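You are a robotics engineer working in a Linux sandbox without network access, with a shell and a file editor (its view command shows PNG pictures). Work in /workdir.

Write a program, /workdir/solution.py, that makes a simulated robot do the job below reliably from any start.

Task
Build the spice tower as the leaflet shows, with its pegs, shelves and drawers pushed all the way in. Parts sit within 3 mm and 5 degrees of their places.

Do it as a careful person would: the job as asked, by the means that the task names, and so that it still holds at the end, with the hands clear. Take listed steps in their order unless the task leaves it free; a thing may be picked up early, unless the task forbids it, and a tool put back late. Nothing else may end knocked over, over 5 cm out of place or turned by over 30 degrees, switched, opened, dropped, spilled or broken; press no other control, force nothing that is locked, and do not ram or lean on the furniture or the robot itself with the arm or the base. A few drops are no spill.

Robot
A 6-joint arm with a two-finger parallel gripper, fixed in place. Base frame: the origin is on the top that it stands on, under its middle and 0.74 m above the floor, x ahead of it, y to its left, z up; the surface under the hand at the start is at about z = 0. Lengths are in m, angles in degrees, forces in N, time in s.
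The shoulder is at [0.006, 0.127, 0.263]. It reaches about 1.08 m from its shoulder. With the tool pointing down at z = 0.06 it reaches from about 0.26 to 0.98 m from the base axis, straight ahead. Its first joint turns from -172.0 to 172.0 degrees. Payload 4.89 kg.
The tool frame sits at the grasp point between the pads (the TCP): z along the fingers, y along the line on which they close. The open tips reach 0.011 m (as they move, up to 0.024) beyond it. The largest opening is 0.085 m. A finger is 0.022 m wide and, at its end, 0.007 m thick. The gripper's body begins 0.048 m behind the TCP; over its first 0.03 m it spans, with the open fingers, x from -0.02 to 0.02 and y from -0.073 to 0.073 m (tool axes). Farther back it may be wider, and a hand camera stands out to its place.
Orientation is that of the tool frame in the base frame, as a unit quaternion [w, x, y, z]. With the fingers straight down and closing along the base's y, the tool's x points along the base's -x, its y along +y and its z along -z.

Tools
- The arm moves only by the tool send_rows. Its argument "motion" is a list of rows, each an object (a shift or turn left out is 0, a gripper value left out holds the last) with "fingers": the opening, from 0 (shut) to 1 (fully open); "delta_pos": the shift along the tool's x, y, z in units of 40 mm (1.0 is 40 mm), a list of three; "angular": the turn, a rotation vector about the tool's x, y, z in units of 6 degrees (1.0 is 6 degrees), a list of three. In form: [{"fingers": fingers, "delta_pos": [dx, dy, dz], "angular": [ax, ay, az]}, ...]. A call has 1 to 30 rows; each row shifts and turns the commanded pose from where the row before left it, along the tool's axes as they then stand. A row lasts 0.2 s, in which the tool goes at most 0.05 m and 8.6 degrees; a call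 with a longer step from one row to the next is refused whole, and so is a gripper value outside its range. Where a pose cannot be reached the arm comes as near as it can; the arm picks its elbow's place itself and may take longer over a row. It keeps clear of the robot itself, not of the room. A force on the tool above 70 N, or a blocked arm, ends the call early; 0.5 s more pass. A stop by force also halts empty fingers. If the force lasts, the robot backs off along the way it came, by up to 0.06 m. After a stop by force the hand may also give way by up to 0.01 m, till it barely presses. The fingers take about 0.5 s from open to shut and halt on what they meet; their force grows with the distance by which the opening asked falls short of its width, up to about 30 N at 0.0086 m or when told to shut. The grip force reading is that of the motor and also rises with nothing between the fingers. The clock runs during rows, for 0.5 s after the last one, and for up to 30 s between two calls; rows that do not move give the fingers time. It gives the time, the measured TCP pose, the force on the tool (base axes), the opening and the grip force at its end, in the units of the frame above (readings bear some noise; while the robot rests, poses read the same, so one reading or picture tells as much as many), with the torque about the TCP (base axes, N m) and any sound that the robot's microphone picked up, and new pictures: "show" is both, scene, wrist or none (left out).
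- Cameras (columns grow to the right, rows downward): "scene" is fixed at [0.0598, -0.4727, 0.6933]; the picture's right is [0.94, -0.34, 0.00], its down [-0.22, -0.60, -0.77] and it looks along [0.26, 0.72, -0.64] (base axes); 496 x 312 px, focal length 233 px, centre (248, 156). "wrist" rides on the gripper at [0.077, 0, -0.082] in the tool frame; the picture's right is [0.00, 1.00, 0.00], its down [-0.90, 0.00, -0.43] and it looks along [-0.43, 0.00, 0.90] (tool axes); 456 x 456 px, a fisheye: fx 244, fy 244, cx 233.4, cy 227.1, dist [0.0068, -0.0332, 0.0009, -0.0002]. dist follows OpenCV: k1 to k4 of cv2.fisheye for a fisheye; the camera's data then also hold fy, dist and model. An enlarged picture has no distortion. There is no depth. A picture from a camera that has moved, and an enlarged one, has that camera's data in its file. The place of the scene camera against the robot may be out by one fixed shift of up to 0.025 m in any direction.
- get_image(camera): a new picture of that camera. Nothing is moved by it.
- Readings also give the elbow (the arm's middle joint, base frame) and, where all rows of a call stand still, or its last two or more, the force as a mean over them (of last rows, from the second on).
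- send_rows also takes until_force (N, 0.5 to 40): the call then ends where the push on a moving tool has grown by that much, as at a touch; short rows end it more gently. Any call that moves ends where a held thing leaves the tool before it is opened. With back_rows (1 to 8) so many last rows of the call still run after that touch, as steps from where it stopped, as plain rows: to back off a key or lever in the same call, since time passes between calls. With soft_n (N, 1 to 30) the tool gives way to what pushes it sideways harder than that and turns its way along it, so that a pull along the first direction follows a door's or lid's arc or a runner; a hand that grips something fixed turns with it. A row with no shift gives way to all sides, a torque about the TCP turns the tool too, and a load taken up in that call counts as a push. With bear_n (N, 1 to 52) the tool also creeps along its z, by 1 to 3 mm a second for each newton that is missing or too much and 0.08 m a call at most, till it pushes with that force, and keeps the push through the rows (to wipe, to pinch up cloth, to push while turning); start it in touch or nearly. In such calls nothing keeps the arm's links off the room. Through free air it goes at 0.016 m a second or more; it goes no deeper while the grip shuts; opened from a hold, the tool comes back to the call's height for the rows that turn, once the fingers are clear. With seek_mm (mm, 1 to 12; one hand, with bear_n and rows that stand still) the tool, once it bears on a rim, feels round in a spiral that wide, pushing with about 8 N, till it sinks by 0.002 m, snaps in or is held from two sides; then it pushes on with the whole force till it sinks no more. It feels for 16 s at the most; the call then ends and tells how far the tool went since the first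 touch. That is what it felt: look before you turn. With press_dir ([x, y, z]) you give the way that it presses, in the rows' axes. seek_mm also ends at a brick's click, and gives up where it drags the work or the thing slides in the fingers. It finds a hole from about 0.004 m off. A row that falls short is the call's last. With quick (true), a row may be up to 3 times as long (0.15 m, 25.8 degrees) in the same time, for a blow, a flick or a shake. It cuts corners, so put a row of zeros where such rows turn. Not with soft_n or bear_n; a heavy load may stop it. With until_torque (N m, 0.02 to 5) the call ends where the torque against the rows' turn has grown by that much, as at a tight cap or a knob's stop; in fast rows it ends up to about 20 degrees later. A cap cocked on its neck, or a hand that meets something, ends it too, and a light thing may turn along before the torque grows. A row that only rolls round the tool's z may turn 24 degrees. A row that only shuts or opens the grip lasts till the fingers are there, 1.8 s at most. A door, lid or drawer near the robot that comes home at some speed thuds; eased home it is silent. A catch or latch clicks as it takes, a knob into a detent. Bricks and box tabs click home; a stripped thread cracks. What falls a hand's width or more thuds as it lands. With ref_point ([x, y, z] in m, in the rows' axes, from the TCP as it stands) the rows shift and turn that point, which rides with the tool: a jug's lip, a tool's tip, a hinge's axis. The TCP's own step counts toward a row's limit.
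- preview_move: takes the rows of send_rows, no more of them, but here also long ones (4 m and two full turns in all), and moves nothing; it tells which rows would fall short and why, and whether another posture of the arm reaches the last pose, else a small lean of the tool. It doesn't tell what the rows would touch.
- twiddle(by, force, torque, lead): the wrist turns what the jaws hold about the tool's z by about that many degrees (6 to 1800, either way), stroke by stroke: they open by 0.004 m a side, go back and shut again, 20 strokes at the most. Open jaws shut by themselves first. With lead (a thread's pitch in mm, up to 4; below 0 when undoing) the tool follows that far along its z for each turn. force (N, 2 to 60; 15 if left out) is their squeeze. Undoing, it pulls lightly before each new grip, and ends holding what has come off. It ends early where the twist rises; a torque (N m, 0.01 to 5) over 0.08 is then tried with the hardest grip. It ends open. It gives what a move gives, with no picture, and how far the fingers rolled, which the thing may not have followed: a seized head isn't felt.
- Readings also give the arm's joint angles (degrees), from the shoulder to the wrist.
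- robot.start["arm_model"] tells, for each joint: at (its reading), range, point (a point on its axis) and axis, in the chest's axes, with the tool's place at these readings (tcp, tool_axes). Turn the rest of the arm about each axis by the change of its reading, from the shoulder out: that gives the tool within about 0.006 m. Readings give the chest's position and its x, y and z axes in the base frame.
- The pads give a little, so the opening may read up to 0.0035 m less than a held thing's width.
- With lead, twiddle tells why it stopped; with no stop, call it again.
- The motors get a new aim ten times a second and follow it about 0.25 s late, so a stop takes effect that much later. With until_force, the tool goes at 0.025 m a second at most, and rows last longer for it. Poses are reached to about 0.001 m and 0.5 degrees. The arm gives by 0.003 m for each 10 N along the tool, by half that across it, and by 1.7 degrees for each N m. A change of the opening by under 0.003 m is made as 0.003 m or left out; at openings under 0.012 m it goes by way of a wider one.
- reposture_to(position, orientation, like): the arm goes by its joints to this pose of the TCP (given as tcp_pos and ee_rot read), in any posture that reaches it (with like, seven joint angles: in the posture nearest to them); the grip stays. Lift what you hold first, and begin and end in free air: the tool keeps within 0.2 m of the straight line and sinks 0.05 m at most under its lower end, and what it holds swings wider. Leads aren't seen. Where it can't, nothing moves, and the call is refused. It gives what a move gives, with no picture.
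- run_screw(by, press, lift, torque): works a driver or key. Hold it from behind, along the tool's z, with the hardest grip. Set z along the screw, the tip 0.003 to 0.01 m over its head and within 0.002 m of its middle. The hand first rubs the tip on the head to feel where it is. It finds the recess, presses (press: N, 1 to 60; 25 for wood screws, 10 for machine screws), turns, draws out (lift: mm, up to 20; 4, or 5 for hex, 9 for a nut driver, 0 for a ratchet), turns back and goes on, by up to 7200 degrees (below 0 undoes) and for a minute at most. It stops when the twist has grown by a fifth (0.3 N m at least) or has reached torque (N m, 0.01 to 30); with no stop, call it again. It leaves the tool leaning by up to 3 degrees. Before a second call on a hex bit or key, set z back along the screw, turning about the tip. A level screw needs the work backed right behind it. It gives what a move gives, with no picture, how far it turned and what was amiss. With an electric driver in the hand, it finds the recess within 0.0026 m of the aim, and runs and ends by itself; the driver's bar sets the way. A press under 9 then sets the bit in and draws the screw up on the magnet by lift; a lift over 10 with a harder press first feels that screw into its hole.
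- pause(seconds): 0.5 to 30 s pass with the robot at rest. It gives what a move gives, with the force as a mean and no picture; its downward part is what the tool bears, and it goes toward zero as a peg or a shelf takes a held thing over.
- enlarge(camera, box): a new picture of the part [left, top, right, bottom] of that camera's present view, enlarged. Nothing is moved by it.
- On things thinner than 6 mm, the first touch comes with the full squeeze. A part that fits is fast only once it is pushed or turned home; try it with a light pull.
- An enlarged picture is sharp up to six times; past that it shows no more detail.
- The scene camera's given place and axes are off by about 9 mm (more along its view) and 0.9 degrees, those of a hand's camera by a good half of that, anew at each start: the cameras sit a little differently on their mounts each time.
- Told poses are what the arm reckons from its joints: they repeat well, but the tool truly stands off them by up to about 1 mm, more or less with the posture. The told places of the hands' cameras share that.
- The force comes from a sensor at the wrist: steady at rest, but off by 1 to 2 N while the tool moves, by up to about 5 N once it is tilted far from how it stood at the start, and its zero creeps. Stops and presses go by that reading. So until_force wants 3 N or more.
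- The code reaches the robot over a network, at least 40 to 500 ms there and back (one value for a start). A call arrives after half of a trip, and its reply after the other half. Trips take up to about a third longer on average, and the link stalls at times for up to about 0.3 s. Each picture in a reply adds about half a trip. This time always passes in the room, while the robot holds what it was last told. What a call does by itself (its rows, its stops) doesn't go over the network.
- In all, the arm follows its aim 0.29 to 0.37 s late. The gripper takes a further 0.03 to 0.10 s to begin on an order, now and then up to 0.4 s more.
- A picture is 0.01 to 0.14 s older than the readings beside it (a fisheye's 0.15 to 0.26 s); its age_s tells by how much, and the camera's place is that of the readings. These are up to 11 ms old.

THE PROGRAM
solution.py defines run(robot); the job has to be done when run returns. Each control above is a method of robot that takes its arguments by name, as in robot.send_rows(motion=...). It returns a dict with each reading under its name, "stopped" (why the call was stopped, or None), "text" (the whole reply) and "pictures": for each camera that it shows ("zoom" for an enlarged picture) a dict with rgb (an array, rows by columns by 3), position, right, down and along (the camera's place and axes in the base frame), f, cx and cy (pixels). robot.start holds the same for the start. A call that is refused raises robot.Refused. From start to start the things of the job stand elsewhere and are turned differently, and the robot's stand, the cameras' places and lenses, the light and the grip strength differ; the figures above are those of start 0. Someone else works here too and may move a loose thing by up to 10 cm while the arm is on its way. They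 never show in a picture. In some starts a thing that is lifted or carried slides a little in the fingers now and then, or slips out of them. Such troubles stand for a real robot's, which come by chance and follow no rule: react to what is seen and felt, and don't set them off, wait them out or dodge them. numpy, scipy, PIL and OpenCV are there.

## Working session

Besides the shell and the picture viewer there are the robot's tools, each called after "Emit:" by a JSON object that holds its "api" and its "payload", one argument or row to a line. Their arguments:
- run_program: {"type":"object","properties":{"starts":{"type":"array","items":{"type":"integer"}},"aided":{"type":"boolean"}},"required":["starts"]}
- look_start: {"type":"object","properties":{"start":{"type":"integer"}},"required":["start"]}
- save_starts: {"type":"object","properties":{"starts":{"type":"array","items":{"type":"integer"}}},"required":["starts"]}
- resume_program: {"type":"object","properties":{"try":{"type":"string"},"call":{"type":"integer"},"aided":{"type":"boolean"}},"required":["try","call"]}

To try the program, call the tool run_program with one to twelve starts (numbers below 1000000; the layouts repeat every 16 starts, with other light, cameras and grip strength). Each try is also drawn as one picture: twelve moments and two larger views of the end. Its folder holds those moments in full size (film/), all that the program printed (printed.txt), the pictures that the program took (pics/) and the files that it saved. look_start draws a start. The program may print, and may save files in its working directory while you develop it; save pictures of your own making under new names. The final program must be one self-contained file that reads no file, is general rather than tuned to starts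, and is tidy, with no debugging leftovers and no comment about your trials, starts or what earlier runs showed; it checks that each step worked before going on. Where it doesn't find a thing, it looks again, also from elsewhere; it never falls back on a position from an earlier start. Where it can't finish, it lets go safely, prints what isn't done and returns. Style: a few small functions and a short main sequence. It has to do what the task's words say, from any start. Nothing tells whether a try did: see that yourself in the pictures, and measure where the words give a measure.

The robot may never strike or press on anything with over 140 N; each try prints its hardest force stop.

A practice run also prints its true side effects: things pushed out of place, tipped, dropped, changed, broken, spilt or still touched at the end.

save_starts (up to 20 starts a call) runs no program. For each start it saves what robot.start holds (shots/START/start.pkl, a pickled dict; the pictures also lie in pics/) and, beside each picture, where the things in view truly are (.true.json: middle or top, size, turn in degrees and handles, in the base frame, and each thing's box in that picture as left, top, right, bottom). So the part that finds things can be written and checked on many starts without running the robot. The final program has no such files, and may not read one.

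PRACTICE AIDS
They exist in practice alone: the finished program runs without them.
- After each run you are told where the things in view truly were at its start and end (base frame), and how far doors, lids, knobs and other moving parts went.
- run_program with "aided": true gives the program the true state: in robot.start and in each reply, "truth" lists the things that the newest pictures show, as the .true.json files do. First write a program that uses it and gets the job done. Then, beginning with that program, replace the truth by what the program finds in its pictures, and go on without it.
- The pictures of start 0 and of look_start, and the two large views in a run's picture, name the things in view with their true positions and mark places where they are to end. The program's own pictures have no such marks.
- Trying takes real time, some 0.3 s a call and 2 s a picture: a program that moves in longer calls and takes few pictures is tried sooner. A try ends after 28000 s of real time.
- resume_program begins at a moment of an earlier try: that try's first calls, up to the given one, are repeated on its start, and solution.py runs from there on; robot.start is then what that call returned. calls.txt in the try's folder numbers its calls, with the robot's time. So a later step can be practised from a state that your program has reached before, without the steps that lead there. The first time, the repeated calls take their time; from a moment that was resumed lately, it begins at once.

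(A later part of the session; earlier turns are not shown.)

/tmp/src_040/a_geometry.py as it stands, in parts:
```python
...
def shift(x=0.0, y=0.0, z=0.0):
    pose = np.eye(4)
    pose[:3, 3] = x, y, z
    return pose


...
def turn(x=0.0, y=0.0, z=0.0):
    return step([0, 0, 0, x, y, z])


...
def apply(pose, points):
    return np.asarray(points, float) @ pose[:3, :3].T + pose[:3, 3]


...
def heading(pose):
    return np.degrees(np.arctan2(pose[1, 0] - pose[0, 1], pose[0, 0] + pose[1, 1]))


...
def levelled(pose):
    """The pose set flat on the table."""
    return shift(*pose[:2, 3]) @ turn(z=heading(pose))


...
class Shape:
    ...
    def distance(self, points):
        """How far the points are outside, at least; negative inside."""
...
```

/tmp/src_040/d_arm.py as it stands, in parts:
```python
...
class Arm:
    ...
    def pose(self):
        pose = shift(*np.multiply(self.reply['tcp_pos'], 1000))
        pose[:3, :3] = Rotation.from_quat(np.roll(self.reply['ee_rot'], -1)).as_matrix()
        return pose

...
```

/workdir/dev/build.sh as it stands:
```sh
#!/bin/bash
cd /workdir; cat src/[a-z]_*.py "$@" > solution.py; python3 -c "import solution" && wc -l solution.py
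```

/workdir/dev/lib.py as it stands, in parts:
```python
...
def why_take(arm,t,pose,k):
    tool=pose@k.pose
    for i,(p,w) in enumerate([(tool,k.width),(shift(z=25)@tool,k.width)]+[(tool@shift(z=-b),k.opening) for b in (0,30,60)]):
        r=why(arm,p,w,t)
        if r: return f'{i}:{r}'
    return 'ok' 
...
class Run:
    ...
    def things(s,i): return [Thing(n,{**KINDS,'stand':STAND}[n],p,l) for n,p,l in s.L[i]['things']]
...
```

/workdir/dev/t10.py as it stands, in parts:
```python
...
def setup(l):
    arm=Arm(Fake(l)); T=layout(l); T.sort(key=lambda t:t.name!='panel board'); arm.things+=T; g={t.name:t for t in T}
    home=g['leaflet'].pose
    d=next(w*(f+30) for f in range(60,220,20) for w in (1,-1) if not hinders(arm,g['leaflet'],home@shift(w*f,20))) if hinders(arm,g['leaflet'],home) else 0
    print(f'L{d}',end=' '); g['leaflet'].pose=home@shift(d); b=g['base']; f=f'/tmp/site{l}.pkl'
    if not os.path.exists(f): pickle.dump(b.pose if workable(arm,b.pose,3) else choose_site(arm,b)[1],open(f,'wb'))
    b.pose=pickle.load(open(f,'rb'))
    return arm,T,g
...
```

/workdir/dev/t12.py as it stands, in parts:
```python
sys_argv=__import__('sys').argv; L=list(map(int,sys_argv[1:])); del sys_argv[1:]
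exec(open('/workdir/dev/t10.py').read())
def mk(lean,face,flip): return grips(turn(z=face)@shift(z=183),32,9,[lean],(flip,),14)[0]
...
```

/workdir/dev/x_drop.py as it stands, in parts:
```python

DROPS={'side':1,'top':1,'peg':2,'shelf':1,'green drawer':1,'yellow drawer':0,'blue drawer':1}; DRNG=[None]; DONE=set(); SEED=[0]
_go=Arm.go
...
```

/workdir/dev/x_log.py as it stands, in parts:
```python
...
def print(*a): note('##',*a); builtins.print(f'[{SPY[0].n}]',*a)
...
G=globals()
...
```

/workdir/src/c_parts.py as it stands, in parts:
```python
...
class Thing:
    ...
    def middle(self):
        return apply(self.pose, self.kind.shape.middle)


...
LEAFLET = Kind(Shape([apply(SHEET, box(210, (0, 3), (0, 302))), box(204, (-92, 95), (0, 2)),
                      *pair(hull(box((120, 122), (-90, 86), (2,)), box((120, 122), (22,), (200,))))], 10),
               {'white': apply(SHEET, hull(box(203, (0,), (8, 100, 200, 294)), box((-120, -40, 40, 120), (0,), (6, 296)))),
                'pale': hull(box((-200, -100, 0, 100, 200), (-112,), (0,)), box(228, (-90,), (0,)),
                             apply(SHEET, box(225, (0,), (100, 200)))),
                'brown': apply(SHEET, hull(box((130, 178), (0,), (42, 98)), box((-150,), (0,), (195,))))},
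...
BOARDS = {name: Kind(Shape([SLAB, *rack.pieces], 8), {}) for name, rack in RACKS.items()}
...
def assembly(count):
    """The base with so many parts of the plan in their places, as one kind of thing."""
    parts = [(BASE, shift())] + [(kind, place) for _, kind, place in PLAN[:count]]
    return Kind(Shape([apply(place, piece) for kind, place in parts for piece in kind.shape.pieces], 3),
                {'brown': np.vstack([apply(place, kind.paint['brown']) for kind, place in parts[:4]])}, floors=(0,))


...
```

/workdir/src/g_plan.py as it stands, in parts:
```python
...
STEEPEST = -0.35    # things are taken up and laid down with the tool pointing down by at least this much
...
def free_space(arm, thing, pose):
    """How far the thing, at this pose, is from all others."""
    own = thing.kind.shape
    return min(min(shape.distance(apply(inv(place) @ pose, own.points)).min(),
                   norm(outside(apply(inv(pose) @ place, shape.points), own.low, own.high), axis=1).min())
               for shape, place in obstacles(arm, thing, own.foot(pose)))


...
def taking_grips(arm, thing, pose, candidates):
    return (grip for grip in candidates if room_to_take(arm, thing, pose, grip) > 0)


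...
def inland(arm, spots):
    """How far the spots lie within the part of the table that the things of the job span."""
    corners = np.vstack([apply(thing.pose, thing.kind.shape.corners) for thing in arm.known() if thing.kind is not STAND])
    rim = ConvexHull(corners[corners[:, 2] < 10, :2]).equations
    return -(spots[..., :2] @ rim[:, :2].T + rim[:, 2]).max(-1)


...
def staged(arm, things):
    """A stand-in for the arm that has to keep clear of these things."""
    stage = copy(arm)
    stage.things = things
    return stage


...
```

```bash
cd /workdir && sed -n 1,314p src/e_vision.py
```

```text
# ---------------------------------------------------------------- seeing

BINS = 12    # edge directions that are told apart
RANDOM = np.random.default_rng(0)
TINTS = {    # middles and half widths of lightness, warmth and redness, all from the logs of the colours
    'white': ((5.35, 0.09, -0.03), (0.65, 0.11, 0.06)), 'pale': ((5.1, 0.37, -0.085), (0.7, 0.13, 0.06)),
    'brown': ((4.7, 0.53, 0.01), (0.8, 0.24, 0.075)), 'black': ((4.1, 0.22, 0.03), (0.75, 0.18, 0.12)),
    'blue': ((5.0, -0.2, -0.05), (0.9, 0.25, 0.09)), 'green': ((5.0, 0.1, -0.42), (0.9, 0.2, 0.23)),
    'yellow': ((5.1, 0.6, -0.4), (1.0, 0.24, 0.22))}
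LIGHTS = [(0.62, -0.09), (1, -0.1), (1, -0.01), (1, 0.08)]    # share and cast of the warmth: glaring, cool, plain, warm
HUES = np.float32([[1 / 3, 1, 1], [1 / 3, 0, -2], [1 / 3, -1, 1]])    # turns tones into lightness, warmth and redness
MOUNT_SIGMAS = np.array([4, 4, 9, 0.5, 0.5, 0.5])       # how far the camera may sit off, in its own axes
SWIVEL_SIGMAS = np.array([0.4, 0.3, 0.4, 0.5, 0.5, 0.5])  # what is left of that about the TCP once the pads are seen
ARM_SIGMAS = np.array([0.7, 0.7, 0.7, 0.12, 0.12, 0.12])


def toned(colours):
    return np.log(np.float32(colours) + 30)


def colour_of(hue):
    return np.exp(hue @ inv(HUES)) - 30


def tinted(tones, tint, gains):
    """How well the tones go with the tint under each of the lights, from -1 to 1. They may be cut off at white."""
    middle, widths = np.float32(TINTS[tint])
    fits = []
    for share, cast in LIGHTS:
        own = toned(gains * colour_of(middle * (1, share, 1) + (0.4 * (1 - share), cast, 0.2 * cast)))
        cut_off = (own + (tones - own).max(-1, keepdims=True) - toned(255)).clip(0)
        fits.append(3.5 - 3 * norm((tones + cut_off - own) @ HUES / widths, axis=-1))
    return np.clip(fits, -1, 1)


def edge_strengths(tones):
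    """For each direction of the normal, how sharp a straight edge runs through each pixel (0 to 1)."""
    gx, gy = (cv2.Sobel(tones, -1, *order, scale=1 / 8) for order in ((1, 0), (0, 1)))
    v, u = np.mgrid[-4:5, -4:5]
    maps = []
    for angle in np.arange(BINS) * np.pi / BINS:
        c, s = float(np.cos(angle)), float(np.sin(angle))
        line = np.exp(-2 * (u * c + v * s) ** 2 - (v * c - u * s) ** 2 / 10)
        slope = cv2.filter2D(gx * c + gy * s, -1, line / line.sum())
        slope = np.sqrt(cv2.transform(slope * slope, np.ones((1, 3))))
        maps.append((slope - cv2.GaussianBlur(slope, (0, 0), 3)).clip(0))
    maps = np.array(maps)
    maps = (maps - 0.6 * np.roll(maps, BINS // 2, 0) - 0.3 * maps.max(0)).clip(0)
    return maps / (maps + 0.012)


def votes(strengths, slack):
    """How much more of an edge there is within the slack of each pixel than all around."""
    disc = cv2.getStructuringElement(cv2.MORPH_ELLIPSE, (2 * slack + 1,) * 2)
    spread = (cv2.blur(cv2.dilate(strength, disc), (slack | 1,) * 2) for strength in strengths)
    return np.array([image - cv2.blur(image, (8 * slack + 9,) * 2) for image in spread])


def direction_bins(ways):
    return np.round(np.arctan2(ways[..., 0], -ways[..., 1]) * BINS / np.pi).astype(int) % BINS


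def sample(image, pixels):
    pixels = (pixels - 0.5).astype(np.float32)
    return cv2.remap(image, pixels[..., 0], pixels[..., 1], cv2.INTER_LINEAR, borderMode=cv2.BORDER_REPLICATE)


@dataclass
class Camera:
    lens: np.ndarray             # its pose in the tool frame
    sigmas: np.ndarray           # how far it may still be off in one picture
    gains: tuple = (1, 1, 1)     # how much brighter than usual its red, green and blue are


class Picture:
    """A picture of the wrist camera, with the pose and opening of the hand that took it."""

    def __init__(self, data, camera, tool, width):
        self.focal, self.centre, self.dist = data['f'], np.array([data['cx'], data['cy']]), data.get('dist')
        self.camera, self.tool, self.width = camera, tool, width
        self.hand = [(hand_shape(round(width), False), tool)]
        self.tones = cv2.GaussianBlur(toned(data['rgb']), (0, 0), 0.7)
        self.cache = {}

    @property
    def pose(self):
        return self.tool @ self.camera.lens

    @property
    def eye(self):
        return self.pose[:3, 3]

    def votes(self, slack):
        if slack not in self.cache:
            self.cache[slack] = votes(self.votes(0), slack) if slack else edge_strengths(self.tones)
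        return self.cache[slack]

    def colours(self, points):
        return sample(self.tones, self.pixels(points)[None])[0]

    def pixels(self, points):
        local = apply(inv(self.pose), points)
        if self.dist is None:
            return self.centre + self.focal * local[..., :2] / local[..., 2:].clip(1)
        angle = np.arctan2(norm(local[..., :2], axis=-1, keepdims=True), local[..., 2:]).clip(max=1.5)
        return self.centre + self.focal * unit(local[..., :2]) * angle * np.polyval([*self.dist[::-1], 1], angle ** 2)

    def shows(self, points, others=()):
        """Which points are in the frame and not behind the hand or the other (shape, pose) pairs."""
        pixels = self.pixels(points)
        seen = ((pixels > 4) & (pixels < np.subtract(self.tones.shape[1::-1], 4))).all(1)
        if self.dist is not None:
            seen &= norm(pixels - self.centre, axis=1) < self.focal
        for shape, pose in (*self.hand, *others):
            seen[seen] = ~shape.hides(apply(inv(pose), points[seen]), apply(inv(pose), self.eye), 0.5)
        return seen

    def shows_of(self, shape, pose, points, others=()):
        """Which of these points of a shape, given in its own axes, can be seen."""
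        seen = self.shows(apply(pose, points), others)
        seen[seen] = ~shape.hides(points[seen], apply(inv(pose), self.eye), -0.1)
        return seen


class Outline:
    """The edges of a shape that a picture should show, and how they move with its pose."""

    def __init__(self, shape, pose, picture, others):
        seen = picture.shows_of(shape, pose, shape.points, others)
        points = shape.points[seen]
        self.picture, self.pixels = picture, picture.pixels(apply(pose, points))
        self.rates = np.stack([(picture.pixels(apply(pose @ step(change), points)) - self.pixels) * 100
                               for change in np.eye(6) / 100], axis=-1)
        ways = np.einsum('nij,nj->ni', self.rates[..., :3], shape.ways[seen])
        self.scale = picture.focal / norm(apply(pose, shape.middle) - picture.eye)
        self.weights = (norm(ways, axis=1) / self.scale).clip(max=1)
        self.normals, self.bins = unit(ways)[:, ::-1] * [-1, 1], direction_bins(ways)
        self.across = np.einsum('ni,nij->nj', self.normals, self.rates)
        self.crosswise = self.weights * ((self.bins - np.bincount(self.bins, self.weights, BINS).argmax() + 1) % BINS > 2)
        self.shares = self.weights / (self.weights.sum() + 3) + self.crosswise / (self.crosswise.sum() + 3)

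    def votes(self, changes, slack, some=slice(None)):
        """The picture's votes for some of the edge points after each of the pose changes."""
        maps = self.picture.votes(slack)
        pixels = np.float32(self.pixels[some, :, None]) + np.float32(self.rates[some]) @ np.float32(changes).T
        u, v = (pixels[:, k].astype(np.int32).clip(0, maps.shape[2 - k] - 1) for k in (0, 1))
        return maps.take((np.int32(self.bins[some, None]) * maps.shape[1] + v) * maps.shape[2] + u)

    def offsets(self, reach):
        """How far from each edge point the picture has an edge, and how trusty that is."""
        steps = np.arange(-reach - 2, reach + 3)
        line = self.pixels[:, None] + steps[:, None] * self.normals[:, None]
        along = self.normals[:, None, ::-1] * [1, -1]
        profile = np.mean([sample(self.picture.tones, line + side * along) for side in (-2, 0, 2)], axis=0)
        slope = norm(profile[:, 2:] - profile[:, :-2], axis=-1) / 2
        before, here, after = slope[:, :-2], slope[:, 1:-1], slope[:, 2:]
        merit = (here >= np.maximum(before, after)) * here / (here + 0.08) * np.exp(-(steps[2:-2] / reach) ** 2)
        best = np.arange(len(merit)), merit.argmax(1)
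        fine = (before - after)[best] / (2 * (before - 2 * here + after)[best].clip(max=-1e-6))
        sharp = (merit[best] > 0) * here[best] ** 2 / (here[best] ** 2 + 0.04 ** 2)
        return steps[2:-2][best[1]] + fine.clip(-0.5, 0.5), sharp * self.weights / (1 + self.scale) ** 2


def doubt_about(frame, *sigmas):
    """The covariance of a pose that is unsure by the six sigmas along and about a frame's axes."""
    ways = np.kron(np.eye(2), frame[:3, :3])
    ways[:3, 3:] = np.radians(np.cross(frame[:3, 3], frame[:3, :3].T).T)
    return ways @ np.diag(np.square(sigmas)) @ ways.T


@dataclass
class Match:
    pose: np.ndarray
    doubt: np.ndarray    # the covariance of a change of the pose, in its own axes
    support: float = 0   # how well the pictures bear out its edges, the crosswise ones too; about 0 to 0.6
    seen: float = 0      # the share of all its edges that was in view


def best_guess(outlines, doubt):
    """The likeliest change of pose, by trying many at random around the best ones so far."""
    pool, spread, weight = np.zeros((1, 6)), doubt, inv(doubt)
    some = slice(None, None, 1 + sum(len(outline.pixels) for outline in outlines) // 300)
    for _ in range(4):
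        changes = np.vstack([pool, pool[RANDOM.integers(len(pool), size=1500)]
                             + RANDOM.multivariate_normal(np.zeros(6), spread, 1500, method='eigh')])
        merits = 0
        for outline in outlines:
            scatter = np.sqrt(np.einsum('ni,ij,nj->n', outline.across, spread, outline.across).mean())
            merits += outline.shares[some] @ outline.votes(changes, 2 ** int(np.log2(scatter / 2.5).clip(0, 3)), some)
        merits /= sum(outline.shares[some].sum() for outline in outlines)
        pool = changes[np.argsort(0.004 * ((changes @ weight) * changes).sum(1) - merits)[:40]]
        spread = spread * 0.2
    return pool[0]


def fit(shape, guess, doubt, pictures, others=()):
    """Fits the shape's edges to the pictures, starting from a guess with that covariance."""
    change, known = np.zeros(6), inv(doubt)
    for reach in (0, 4, 3, 2):
        outlines = [Outline(shape, guess @ step(change), picture, others) for picture in pictures]
        outlines = [outline for outline in outlines if len(outline.pixels) >= 12]
        if not outlines:
            return Match(guess, doubt)
        if not reach:
            change = best_guess(outlines, doubt)
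            continue
        (offsets, trust), move = np.hstack([outline.offsets(reach) for outline in outlines]), np.zeros(6)
        across = np.vstack([outline.across for outline in outlines])
        for _ in range(4):
            weights = trust / (1 + (3 * (offsets - across @ move) / reach) ** 2)
            known = inv(doubt) + across.T * weights @ across
            move = np.linalg.solve(known, across.T @ (weights * offsets) - inv(doubt) @ change)
        change = change + move
    found = np.hstack([outline.votes([move], 1 + (outline.scale > 2.5))[:, 0] for outline in outlines])
    weights = np.hstack([(outline.weights, outline.crosswise) for outline in outlines])
    return Match(guess @ step(change), inv(known), (weights @ found / (weights.sum(1) + 3)).min(),
                 len(found) / len(shape.points) / len(pictures))


def fit_plainest(shape, guess, doubts, pictures, others=()):
    """Fits with each of the ever wider covariances; a wider one has to fit clearly better to win."""
    matches = [fit(shape, guess, doubt, pictures, others) for doubt in doubts]
    return matches[np.argmax([match.support - 0.03 * np.sqrt(rank) for rank, match in enumerate(matches)])]


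def paint_support(kind, pose, pictures, others=()):
    """How well the colours go with the thing at this pose, from -1 to 1."""
    means = []
    for tint, points in kind.paint.items():
        seen = np.hstack([picture.shows_of(kind.shape, pose, points, others) for picture in pictures])
        tones = np.vstack([picture.colours(apply(pose, points)) for picture in pictures])
        means.append(tinted(tones, tint, pictures[0].camera.gains) @ seen / (seen.sum() + 0.5))
    return np.min(means, axis=0).max()


def overhead(pictures, corner, cells, cell, height, tints, others):
    """Edge votes, and the fit of each tint, on a level grid, as means over the pictures that show a cell."""
    v, u = np.mgrid[:cells, :cells]
    points = np.dstack([corner[0] + u * cell, corner[1] + v * cell, np.full(u.shape, height)])
    total, count, coarse = 0, 0, points[2::5, 2::5]
    for picture in pictures:
        shown = cv2.resize(np.float32(picture.shows(coarse.reshape(-1, 3), others).reshape(coarse.shape[:2])), u.shape)
        blur = 0.4 * cell * picture.focal / norm(points[cells // 2, cells // 2] - picture.eye)
        tones = sample(cv2.GaussianBlur(picture.tones, (0, 0), blur), picture.pixels(points))
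        total += shown * np.vstack([votes(edge_strengths(tones), 1),
                                    *[tinted(tones, tint, picture.camera.gains) for tint in tints]])
        count += shown
    return np.split(np.int16(200 * total / count.clip(1)), BINS + len(LIGHTS) * np.arange(len(tints)))


def off_the_table(pictures, corner, cells, cell):
    """Which cells of a level grid are neither pale nor white, nor amid such ground."""
    v, u = np.mgrid[-80:cells * cell + 80:5, -80:cells * cell + 80:5]
    points = np.c_[corner[0] + u.ravel(), corner[1] + v.ravel(), np.zeros(u.size)]
    light = False
    for picture, tint in itertools.product(pictures, ('pale', 'white')):
        tones = sample(picture.tones, picture.pixels(points).reshape(*u.shape, 2))
        light |= picture.shows(points).reshape(u.shape) & (tinted(tones, tint, picture.camera.gains).max(0) > 0)
    table = cv2.morphologyEx(cv2.medianBlur(np.uint8(light), 5), cv2.MORPH_CLOSE,
                             cv2.getStructuringElement(cv2.MORPH_ELLIPSE, (31, 31)))
    return cv2.resize(table[16:-16, 16:-16], (cells, cells)) == 0


def scan(kind, lie, pictures, centre, reach, others):
    """The poses near the centre at which a thing, lying so, best explains what is seen from above, the best first."""
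    shape, up = kind.shape, lie[2, :3]
    cell = min(shape.radius / 20, 2.5 if shape.radius < 150 else 6)
    cells, rim, corner = int(2 * reach / cell), int(1.15 * shape.radius / cell) + 2, np.array(centre[:2]) - reach

    def uppermost(points):
        return ~shape.hides(points + 0.5 * up, 1e5 * up, 0.1)

    edges = np.flatnonzero((abs(shape.ways @ up) < 0.6) & uppermost(shape.points))
    edges = edges[::1 + len(edges) // 120]
    groups = [apply(lie, shape.points[edges])] + [apply(lie, points[uppermost(points)]) for points in kind.paint.values()]
    top = groups[0][:, 2].max()

    @lru_cache(maxsize=None)
    def maps(level):
        return overhead(pictures, corner - rim * cell, cells + 2 * rim, cell, top - 3 * cell * level, kind.paint, others)

    def mean(group, yaw, layers):
        total = 0
        offsets = apply(turn(z=yaw), groups[group]) / cell * (1, 1, -1 / 3) + (rim, rim, top / cell / 3)
        for (u, v, level), layer in zip(offsets.round().astype(int).tolist(), layers):
            total += maps(level)[group][layer, v:v + cells, u:u + cells]
        return total / np.float32(200 * len(groups[group]))

    scores = np.zeros((72, cells, cells), np.float32)
    for k in range(72):
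        paints = [mean(group, 5 * k, itertools.repeat(slice(None))) for group in range(1, len(groups))]
        scores[k] = mean(0, 5 * k, direction_bins(shape.ways[edges] @ (turn(z=5 * k) @ lie)[:3, :3].T))
        scores[k] += 0.4 * np.min(paints, axis=0).max(0).clip(max=0.7)
    scores[:, off_the_table(pictures, corner, cells, cell)] = -1
    for _ in range(16):
        k, v, u = np.unravel_index(scores.argmax(), scores.shape)
        yield shift(*corner + cell * np.array([u, v])) @ turn(z=5 * k) @ lie
        scores[np.arange(k - 5, k + 6) % 72, max(v - 8, 0):v + 9, max(u - 8, 0):u + 9] = -1


def scan_askew(shape, pictures, centre, reach):
    """The likeliest poses near the centre for a thing that is propped up anyhow, or lies on another."""
    steps = tuple(np.linspace(-reach, reach, 21))
    moves, guesses = box(steps, steps, (-8, 8)), []
    for k, rotation in enumerate(Rotation.random(2500, RANDOM)):
        lie = turn(*rotation.as_rotvec(degrees=True)) if k % 8 else turn(z=k)
        pose = shift(*centre[:2]) @ lying(shape, lie, 8 if k % 8 else 52)
        outlines = [Outline(shape, pose, picture, ()) for picture in pictures]
        changes = np.c_[moves @ pose[:3, :3], 0 * moves]
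        merits = sum(outline.shares[::2] @ outline.votes(changes, 4, slice(None, None, 2)) for outline in outlines)
        guesses.append((merits.max(), shift(*moves[merits.argmax()]) @ pose))
    return [pose for _, pose in sorted(guesses, key=lambda guess: -guess[0])[:60]]
```

```bash
cd /workdir && cat > dev/t52.py <<'E'
import sys; ARGS=sys.argv[1:]; sys.argv=sys.argv[:1]
exec(open('/workdir/dev/t10.py').read())
for l in map(int,ARGS):
    arm,T,g=setup(l); out=[]; lf=g['leaflet']; was=levelled(lf.pose); t0=time.time()
    for name in ('yellow drawer','top'):
      y=g[name]; keep=y.pose; out.append(f'{name[:3]}@{norm(y.middle[:2]):.0f}')
      for a in range(0,360,30):
        xy=keep[:2,3]+turn(z=a)[:2,0]*95
        y.pose=shift(*xy)@turn(z=heading(keep))
        y.pose=shift(z=8*any((b.kind.shape.distance(apply(inv(b.pose)@y.pose,y.kind.shape.points))<0).any() for b in T if b.name in BOARDS))@y.pose
        if free_space(arm,replace(y,name='x'),shift(z=.5)@y.pose)<0.5 and 0: continue
        if any(taking_grips(arm,y,y.pose,y.kind.grips)): out.append('.'); continue
        if not any(taking_grips(staged(arm,[t for t in arm.things if t is not lf]),y,y.pose,y.kind.grips)): out.append('x' if inland(arm,xy)>20 else 'X'); continue
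        ok=[]
        for far,yaw in sorted(itertools.product(range(-200,201,50),(0,20,-20,40,-40)),key=lambda p:abs(p[0])+3*abs(p[1])):
            lf.pose=was@shift(far,20)@turn(z=yaw)
            if any(taking_grips(arm,y,y.pose,y.kind.grips)) and free_space(arm,lf,lf.pose)>10: ok.append((far,yaw)); break
        lf.pose=was; out.append(f'L{ok}')
      y.pose=keep
    print(l,*out,round(time.time()-t0),flush=True)
E
(timeout 400 python3 dev/t52.py 0 1 2 3 4 5 6 7 > /tmp/o1.txt 2>&1 &) ; timeout 400 python3 dev/t52.py 8 9 10 11 12 13 14 15 > /tmp/o2.txt 2>&1; sleep 5; cat /tmp/o1.txt /tmp/o2.txt; cat dev/x_drop.py; cat dev/resume.py
```

```text
L0 0 yel@1004 x x . . . . . . . . . . top@543 . . . x x . . . . . . . 1
L0 1 yel@504 . . . . . . . . . . . . top@986 . . . . . . . . . x x x 0
L0 2 yel@1036 x . . . . . . . . x x x top@554 . . x x . . . . . . . . 1
L0 3 yel@1039 x x . . . . . . x x x x top@601 . . . . . . . . . . . . 0
L0 4 yel@1008 . . . . . . . . . . . . top@600 . . . . . . . . . . . . 0
L150 5 yel@927 . . . . . . . . . . . . top@494 . . . x x . . . . . . . 1
L0 6 yel@1005 x . . . . . . . . . x x top@587 . . . . . . . . . . . . 0
L90 7 yel@994 x . . . . x . . . . x x top@565 . . . . . . . . . . . . 1
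L150 8 yel@910 . . . . . . . . . . . . top@543 . . x x x . . . . . . . 2
L0 9 yel@500 . . . . . . . . . . . . top@916 . . . . . x x x . . . . 1
L0 10 yel@549 . . . . . . . . . . . . top@909 . . . . . x x x . . . . 0
L170 11 yel@894 . . . . . . . . . . . . top@491 . . . x x . . . . . . . 1
L170 12 yel@886 . . . . . . . . . . . . top@497 . . . x x x . . . . . . 1
L90 13 yel@919 . . . . . . . . . . . . top@549 . . . . . . . . . . . . 0
L110 14 yel@951 . . . . . . . . . . . . top@554 . . . x x . . . . . . . 1
L0 15 yel@961 . . . . . . . . . . x x top@578 . . . x . . . . . . . . 1

DROPS={'side':1,'top':1,'peg':2,'shelf':1,'green drawer':1,'yellow drawer':0,'blue drawer':1}; DRNG=[None]; DONE=set(); SEED=[0]
_go=Arm.go
def go(arm,way):
    t=arm.load
    if DRNG[0] is None: DRNG[0]=np.random.default_rng(int(abs(np.sum(arm.robot.start['pictures']['scene']['position']))*1e4)+SEED[0])
    if not (t and t not in DONE and DROPS.get(t.name,0)>0 and len(way)>6 and DRNG[0].random()<0.7): return _go(arm,way)
    DROPS[t.name]-=1; DONE.add(t); k=int(DRNG[0].integers(3,min(len(way)-2,22))); rows=way[:k+2]
    ch=[between(a,b).round(4) for a,b in zip([arm.aim,*rows],rows)]
    m=[{'delta_pos':list(c[:3]/40),'angular':list(c[3:]/6)} for c in ch]; m[k]['fingers']=min(1,(arm.width+20)/85)
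    arm.reply=arm.robot.send_rows(motion=m); arm.aim=rows[-1]; arm.fingers(0)
    note('## INJECT',t.name,k,len(way),apply(rows[k-1]@arm.hold,t.kind.shape.middle).round())
    arm.release(); t.pose,t.lost=t.kind.shape.set_on(t.pose,0),True
    raise Setback(f'the {t.name} slipped out of the fingers')
Arm.go=go
"resume.py run [call] : lists snapshots, or builds solution.py to resume from the last one at or before the call"
import pickle,sys,base64,os
S=pickle.load(open(f'/workdir/runs/{sys.argv[1]}/snaps.pkl','rb'))
if len(sys.argv)<3: print([(s[0],s[2]) for s in S]); sys.exit()
s=[s for s in S if s[0]<=int(sys.argv[2])][-1]
open('/workdir/dev/x_state.py','w').write(f"\nSTATE[0]=pickle.loads(base64.b64decode({base64.b64encode(pickle.dumps(s))!r}))\n")
os.system('/workdir/dev/build.sh dev/x_log.py dev/x_state.py '+' '.join(sys.argv[3:])); print('resume at call',s[0],s[2])
```

```bash
cd /workdir && cat > dev/t53.py <<'E'
import sys; ARGS=sys.argv[1:]; sys.argv=sys.argv[:1]
exec(open('/workdir/dev/t10.py').read())
from collections import Counter
for l in map(int,ARGS):
    arm,T,g=setup(l); lf=g['leaflet']; was=levelled(lf.pose)
    y=g['yellow drawer']; keep=y.pose
    for d in (60,95):
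      for a in range(0,360,30):
        xy=keep[:2,3]+turn(z=a)[:2,0]*d
        y.pose=shift(*xy)@turn(z=heading(keep))
        y.pose=shift(z=8*any((b.kind.shape.distance(apply(inv(b.pose)@y.pose,y.kind.shape.points))<0).any() for b in T if b.name in BOARDS))@y.pose
        if any(taking_grips(arm,y,y.pose,y.kind.grips)): continue
        W={k:why_take(arm,y,y.pose,G) for k,G in enumerate(y.kind.grips) if (y.pose@G.pose)[2,2]<STEEPEST}
        print(l,d,a,xy,round(norm(xy)),round(heading(keep)),{k:w for k,w in W.items() if 'ik' not in w})
E
python3 dev/t53.py 0 2 3 6 7 15 2>&1 | cut -c1-260
```

```text
L0 0 95 0 [1057.  284.] 1094 -72 {0: '0:leaflet-6', 1: '0:leaflet-24', 46: '0:leaflet-15', 47: '0:leaflet-15', 50: '0:leaflet-14', 52: '0:leaflet-3', 53: '0:leaflet-3', 54: '0:leaflet-10', 55: '0:leaflet-10', 56: '0:table-9'}
0 95 30 [1044.  332.] 1096 -72 {0: '0:leaflet-9', 1: '0:leaflet-38', 46: '0:leaflet-18', 50: '0:leaflet-19', 52: '0:leaflet-5', 54: '0:leaflet-14', 56: '0:table-9'}
L0 2 60 300 [ 886. -637.] 1091 25 {28: '0:leaflet-48', 29: '0:leaflet-48', 32: '0:leaflet-21', 33: '0:leaflet-21', 36: '0:leaflet-50', 37: '0:leaflet-50', 40: '0:leaflet-6', 41: '0:leaflet-6', 92: '0:leaflet-36', 93: '0:shelf-7,leaflet-36', 94: '0:table-14', 9
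2 60 330 [ 908. -615.] 1097 25 {28: '0:leaflet-71', 29: '0:leaflet-71', 32: '0:leaflet-33', 33: '0:leaflet-33', 36: '0:leaflet-71', 37: '0:leaflet-71', 40: '0:leaflet-13', 41: '0:leaflet-13', 92: '0:leaflet-48', 93: '0:shelf-9,leaflet-48', 94: '0:table-14', 95
2 95 0 [ 951. -585.] 1117 25 {40: '0:leaflet-55', 41: '0:leaflet-55', 92: '0:leaflet-93', 93: '0:leaflet-93'}
2 95 270 [ 856. -680.] 1093 25 {28: '0:leaflet-47', 29: '0:leaflet-47', 32: '0:leaflet-21', 33: '0:leaflet-21', 36: '0:leaflet-38', 37: '0:leaflet-38', 40: '0:leaflet-13', 41: '0:leaflet-13', 92: '0:leaflet-29', 93: '0:leaflet-29', 94: '0:table-15', 95: '0:tab
2 95 300 [ 904. -667.] 1123 25 {40: '0:leaflet-51', 41: '0:leaflet-51', 92: '0:leaflet-73', 93: '0:leaflet-73', 94: '0:table-14', 95: '0:table-23'}
2 95 330 [ 938. -632.] 1132 25 {}
L0 3 60 0 [ 916. -589.] 1089 -29 {16: '0:leaflet-50', 17: '0:leaflet-50', 20: '0:leaflet-36', 21: '0:leaflet-36'}
3 60 30 [ 908. -559.] 1066 -29 {16: '0:leaflet-11', 17: '0:leaflet-11', 20: '0:leaflet-10', 21: '0:leaflet-10'}
3 60 240 [ 826. -641.] 1046 -29 {16: '0:leaflet-5', 17: '0:leaflet-5', 20: '0:leaflet-8', 21: '0:leaflet-8'}
3 60 270 [ 856. -649.] 1074 -29 {16: '0:leaflet-38', 17: '0:leaflet-38', 20: '0:leaflet-30', 21: '0:leaflet-30'}
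3 60 300 [ 886. -641.] 1094 -29 {20: '0:green drawer-3,leaflet-51', 21: '0:leaflet-51'}
3 60 330 [ 908. -619.] 1099 -29 {20: '0:leaflet-53', 21: '0:leaflet-53'}
3 95 0 [ 951. -589.] 1119 -29 {}
3 95 30 [ 938. -542.] 1083 -29 {16: '0:leaflet-29', 17: '0:leaflet-29', 20: '0:leaflet-22', 21: '0:leaflet-22'}
3 95 240 [ 808. -671.] 1051 -29 {16: '0:leaflet-19', 17: '0:leaflet-19', 20: '0:leaflet-19', 21: '0:leaflet-19'}
3 95 270 [ 856. -684.] 1096 -29 {20: '0:leaflet-58', 21: '0:leaflet-58'}
3 95 300 [ 904. -671.] 1126 -29 {}
3 95 330 [ 938. -636.] 1134 -29 {}
L0 6 95 0 [ 974. -487.] 1089 179 {18: '0:leaflet-31', 19: '0:leaflet-31', 22: '0:leaflet-24', 23: '0:leaflet-24'}
6 95 300 [ 926. -569.] 1087 179 {18: '0:leaflet-31', 19: '0:leaflet-31', 22: '0:leaflet-26', 23: '0:leaflet-26'}
6 95 330 [ 961. -534.] 1100 179 {18: '0:leaflet-49', 19: '0:leaflet-49', 22: '0:leaflet-36', 23: '0:leaflet-36'}
L90 7 95 0 [ 896. -589.] 1072 157 {18: '0:leaflet-13', 19: '0:leaflet-13', 22: '0:leaflet-13', 23: '0:leaflet-13'}
7 95 150 [ 719. -542.] 900 157 {0: '0:green drawer-3', 1: '0:green drawer-3', 2: '0:green drawer-3', 3: '0:green drawer-3', 4: '0:green drawer-3', 5: '0:green drawer-3', 6: '0:green drawer-3', 7: '0:green drawer-3', 8: '0:green drawer-2', 9: '0:green drawer-2'
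7 95 300 [ 848. -671.] 1082 157 {18: '0:leaflet-29', 19: '0:leaflet-29', 22: '0:leaflet-24', 23: '0:green drawer-6,leaflet-24'}
7 95 330 [ 883. -636.] 1089 157 {18: '0:leaflet-37', 19: '0:leaflet-37', 22: '0:leaflet-30', 23: '0:green drawer-6,leaflet-30'}
L0 15 95 300 [ 872. -576.] 1046 111 {18: '0:leaflet-56', 19: '0:leaflet-56', 22: '0:leaflet-53', 23: '0:leaflet-53', 28: '0:leaflet-44', 29: '0:leaflet-44', 32: '0:leaflet-28', 33: '0:leaflet-28', 36: '0:leaflet-7', 37: '0:leaflet-7', 44: '0:leaflet-27', 45: '
15 95 330 [ 907. -542.] 1057 111 {22: '0:leaflet-84', 23: '0:leaflet-84', 28: '0:leaflet-48', 29: '0:leaflet-48', 32: '0:leaflet-30', 33: '0:leaflet-30', 36: '0:leaflet-7', 37: '0:leaflet-7', 44: '0:leaflet-32', 45: '0:leaflet-32', 92: '0:leaflet-37', 93: '0:l
```

```bash
cd /workdir && cat > dev/t53.py <<'E'
import sys; ARGS=sys.argv[1:]; sys.argv=sys.argv[:1]
exec(open('/workdir/dev/t10.py').read())
for l in map(int,ARGS):
    arm,T,g=setup(l); lf=g['leaflet']; was=levelled(lf.pose); site=g['base'].pose; arm.things.append(Thing('tower',assembly(3),site))
    y=g['yellow drawer']; keep=y.pose
    for d,a in [(60,a) for a in range(0,360,60)]+[(95,a) for a in range(0,360,30)]+([(111,35)] if l==0 else []):
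        xy=keep[:2,3]+turn(z=a)[:2,0]*d
        y.pose=shift(*xy)@turn(z=heading(keep))
        y.pose=shift(z=8*any((b.kind.shape.distance(apply(inv(b.pose)@y.pose,y.kind.shape.points))<0).any() for b in T if b.name in BOARDS))@y.pose
        if any(taking_grips(arm,y,y.pose,y.kind.grips)): continue
        ok=[]
        for far,yaw in sorted(itertools.product(range(-300,301,50),(0,25,-25,50,-50)),key=lambda p:abs(p[0])+3*abs(p[1])):
            lf.pose=was@shift(far,20)@turn(z=yaw)
            if any(taking_grips(arm,y,y.pose,y.kind.grips)) and free_space(arm,lf,lf.pose)>10 and any(taking_grips(arm,lf,lf.pose,taking_grips(arm,lf,was,LEAFLET.grips))): ok.append((far,yaw))
            if len(ok)>3: break
        lf.pose=was; print(l,d,a,round(norm(xy)),ok)
E
(python3 dev/t53.py 0 2 6 > /tmp/o1.txt 2>&1 &); python3 dev/t53.py 3 7 15 2>&1 | cut -c1-200; sleep 3; cat /tmp/o1.txt
```

```text
L0 3 60 0 1089 []
3 60 60 1036 [(0, -50), (200, 0), (150, -25)]
3 60 240 1046 []
3 60 300 1094 []
3 95 0 1119 []
3 95 30 1083 []
3 95 60 1036 [(150, -25)]
3 95 240 1051 []
3 95 270 1096 []
3 95 300 1126 []
3 95 330 1134 []
L90 7 60 0 1043 []
7 60 300 1049 []
7 95 0 1072 []
7 95 150 900 []
7 95 270 1053 []
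7 95 300 1082 []
7 95 330 1089 []
L0 15 95 300 1046 [(0, 25), (100, 0), (150, 0), (200, 0)]
15 95 330 1057 [(0, 25), (150, 0), (200, 0)]
L0 0 95 0 1094 []
0 95 30 1096 [(100, -25), (150, -25), (200, -25)]
0 111 35 1109 [(150, -25), (200, -25)]
L0 2 60 240 1043 [(0, 25), (100, 0), (50, 25), (100, 25)]
2 60 300 1091 []
2 95 0 1117 []
2 95 240 1048 []
2 95 270 1093 []
2 95 300 1123 []
2 95 330 1132 []
L0 6 60 300 1057 [(150, -25), (200, -25), (200, -50)]
6 95 0 1089 [(200, -25), (200, -50)]
6 95 270 1054 [(150, -25), (200, -25), (200, -50)]
6 95 300 1087 []
6 95 330 1100 []
```

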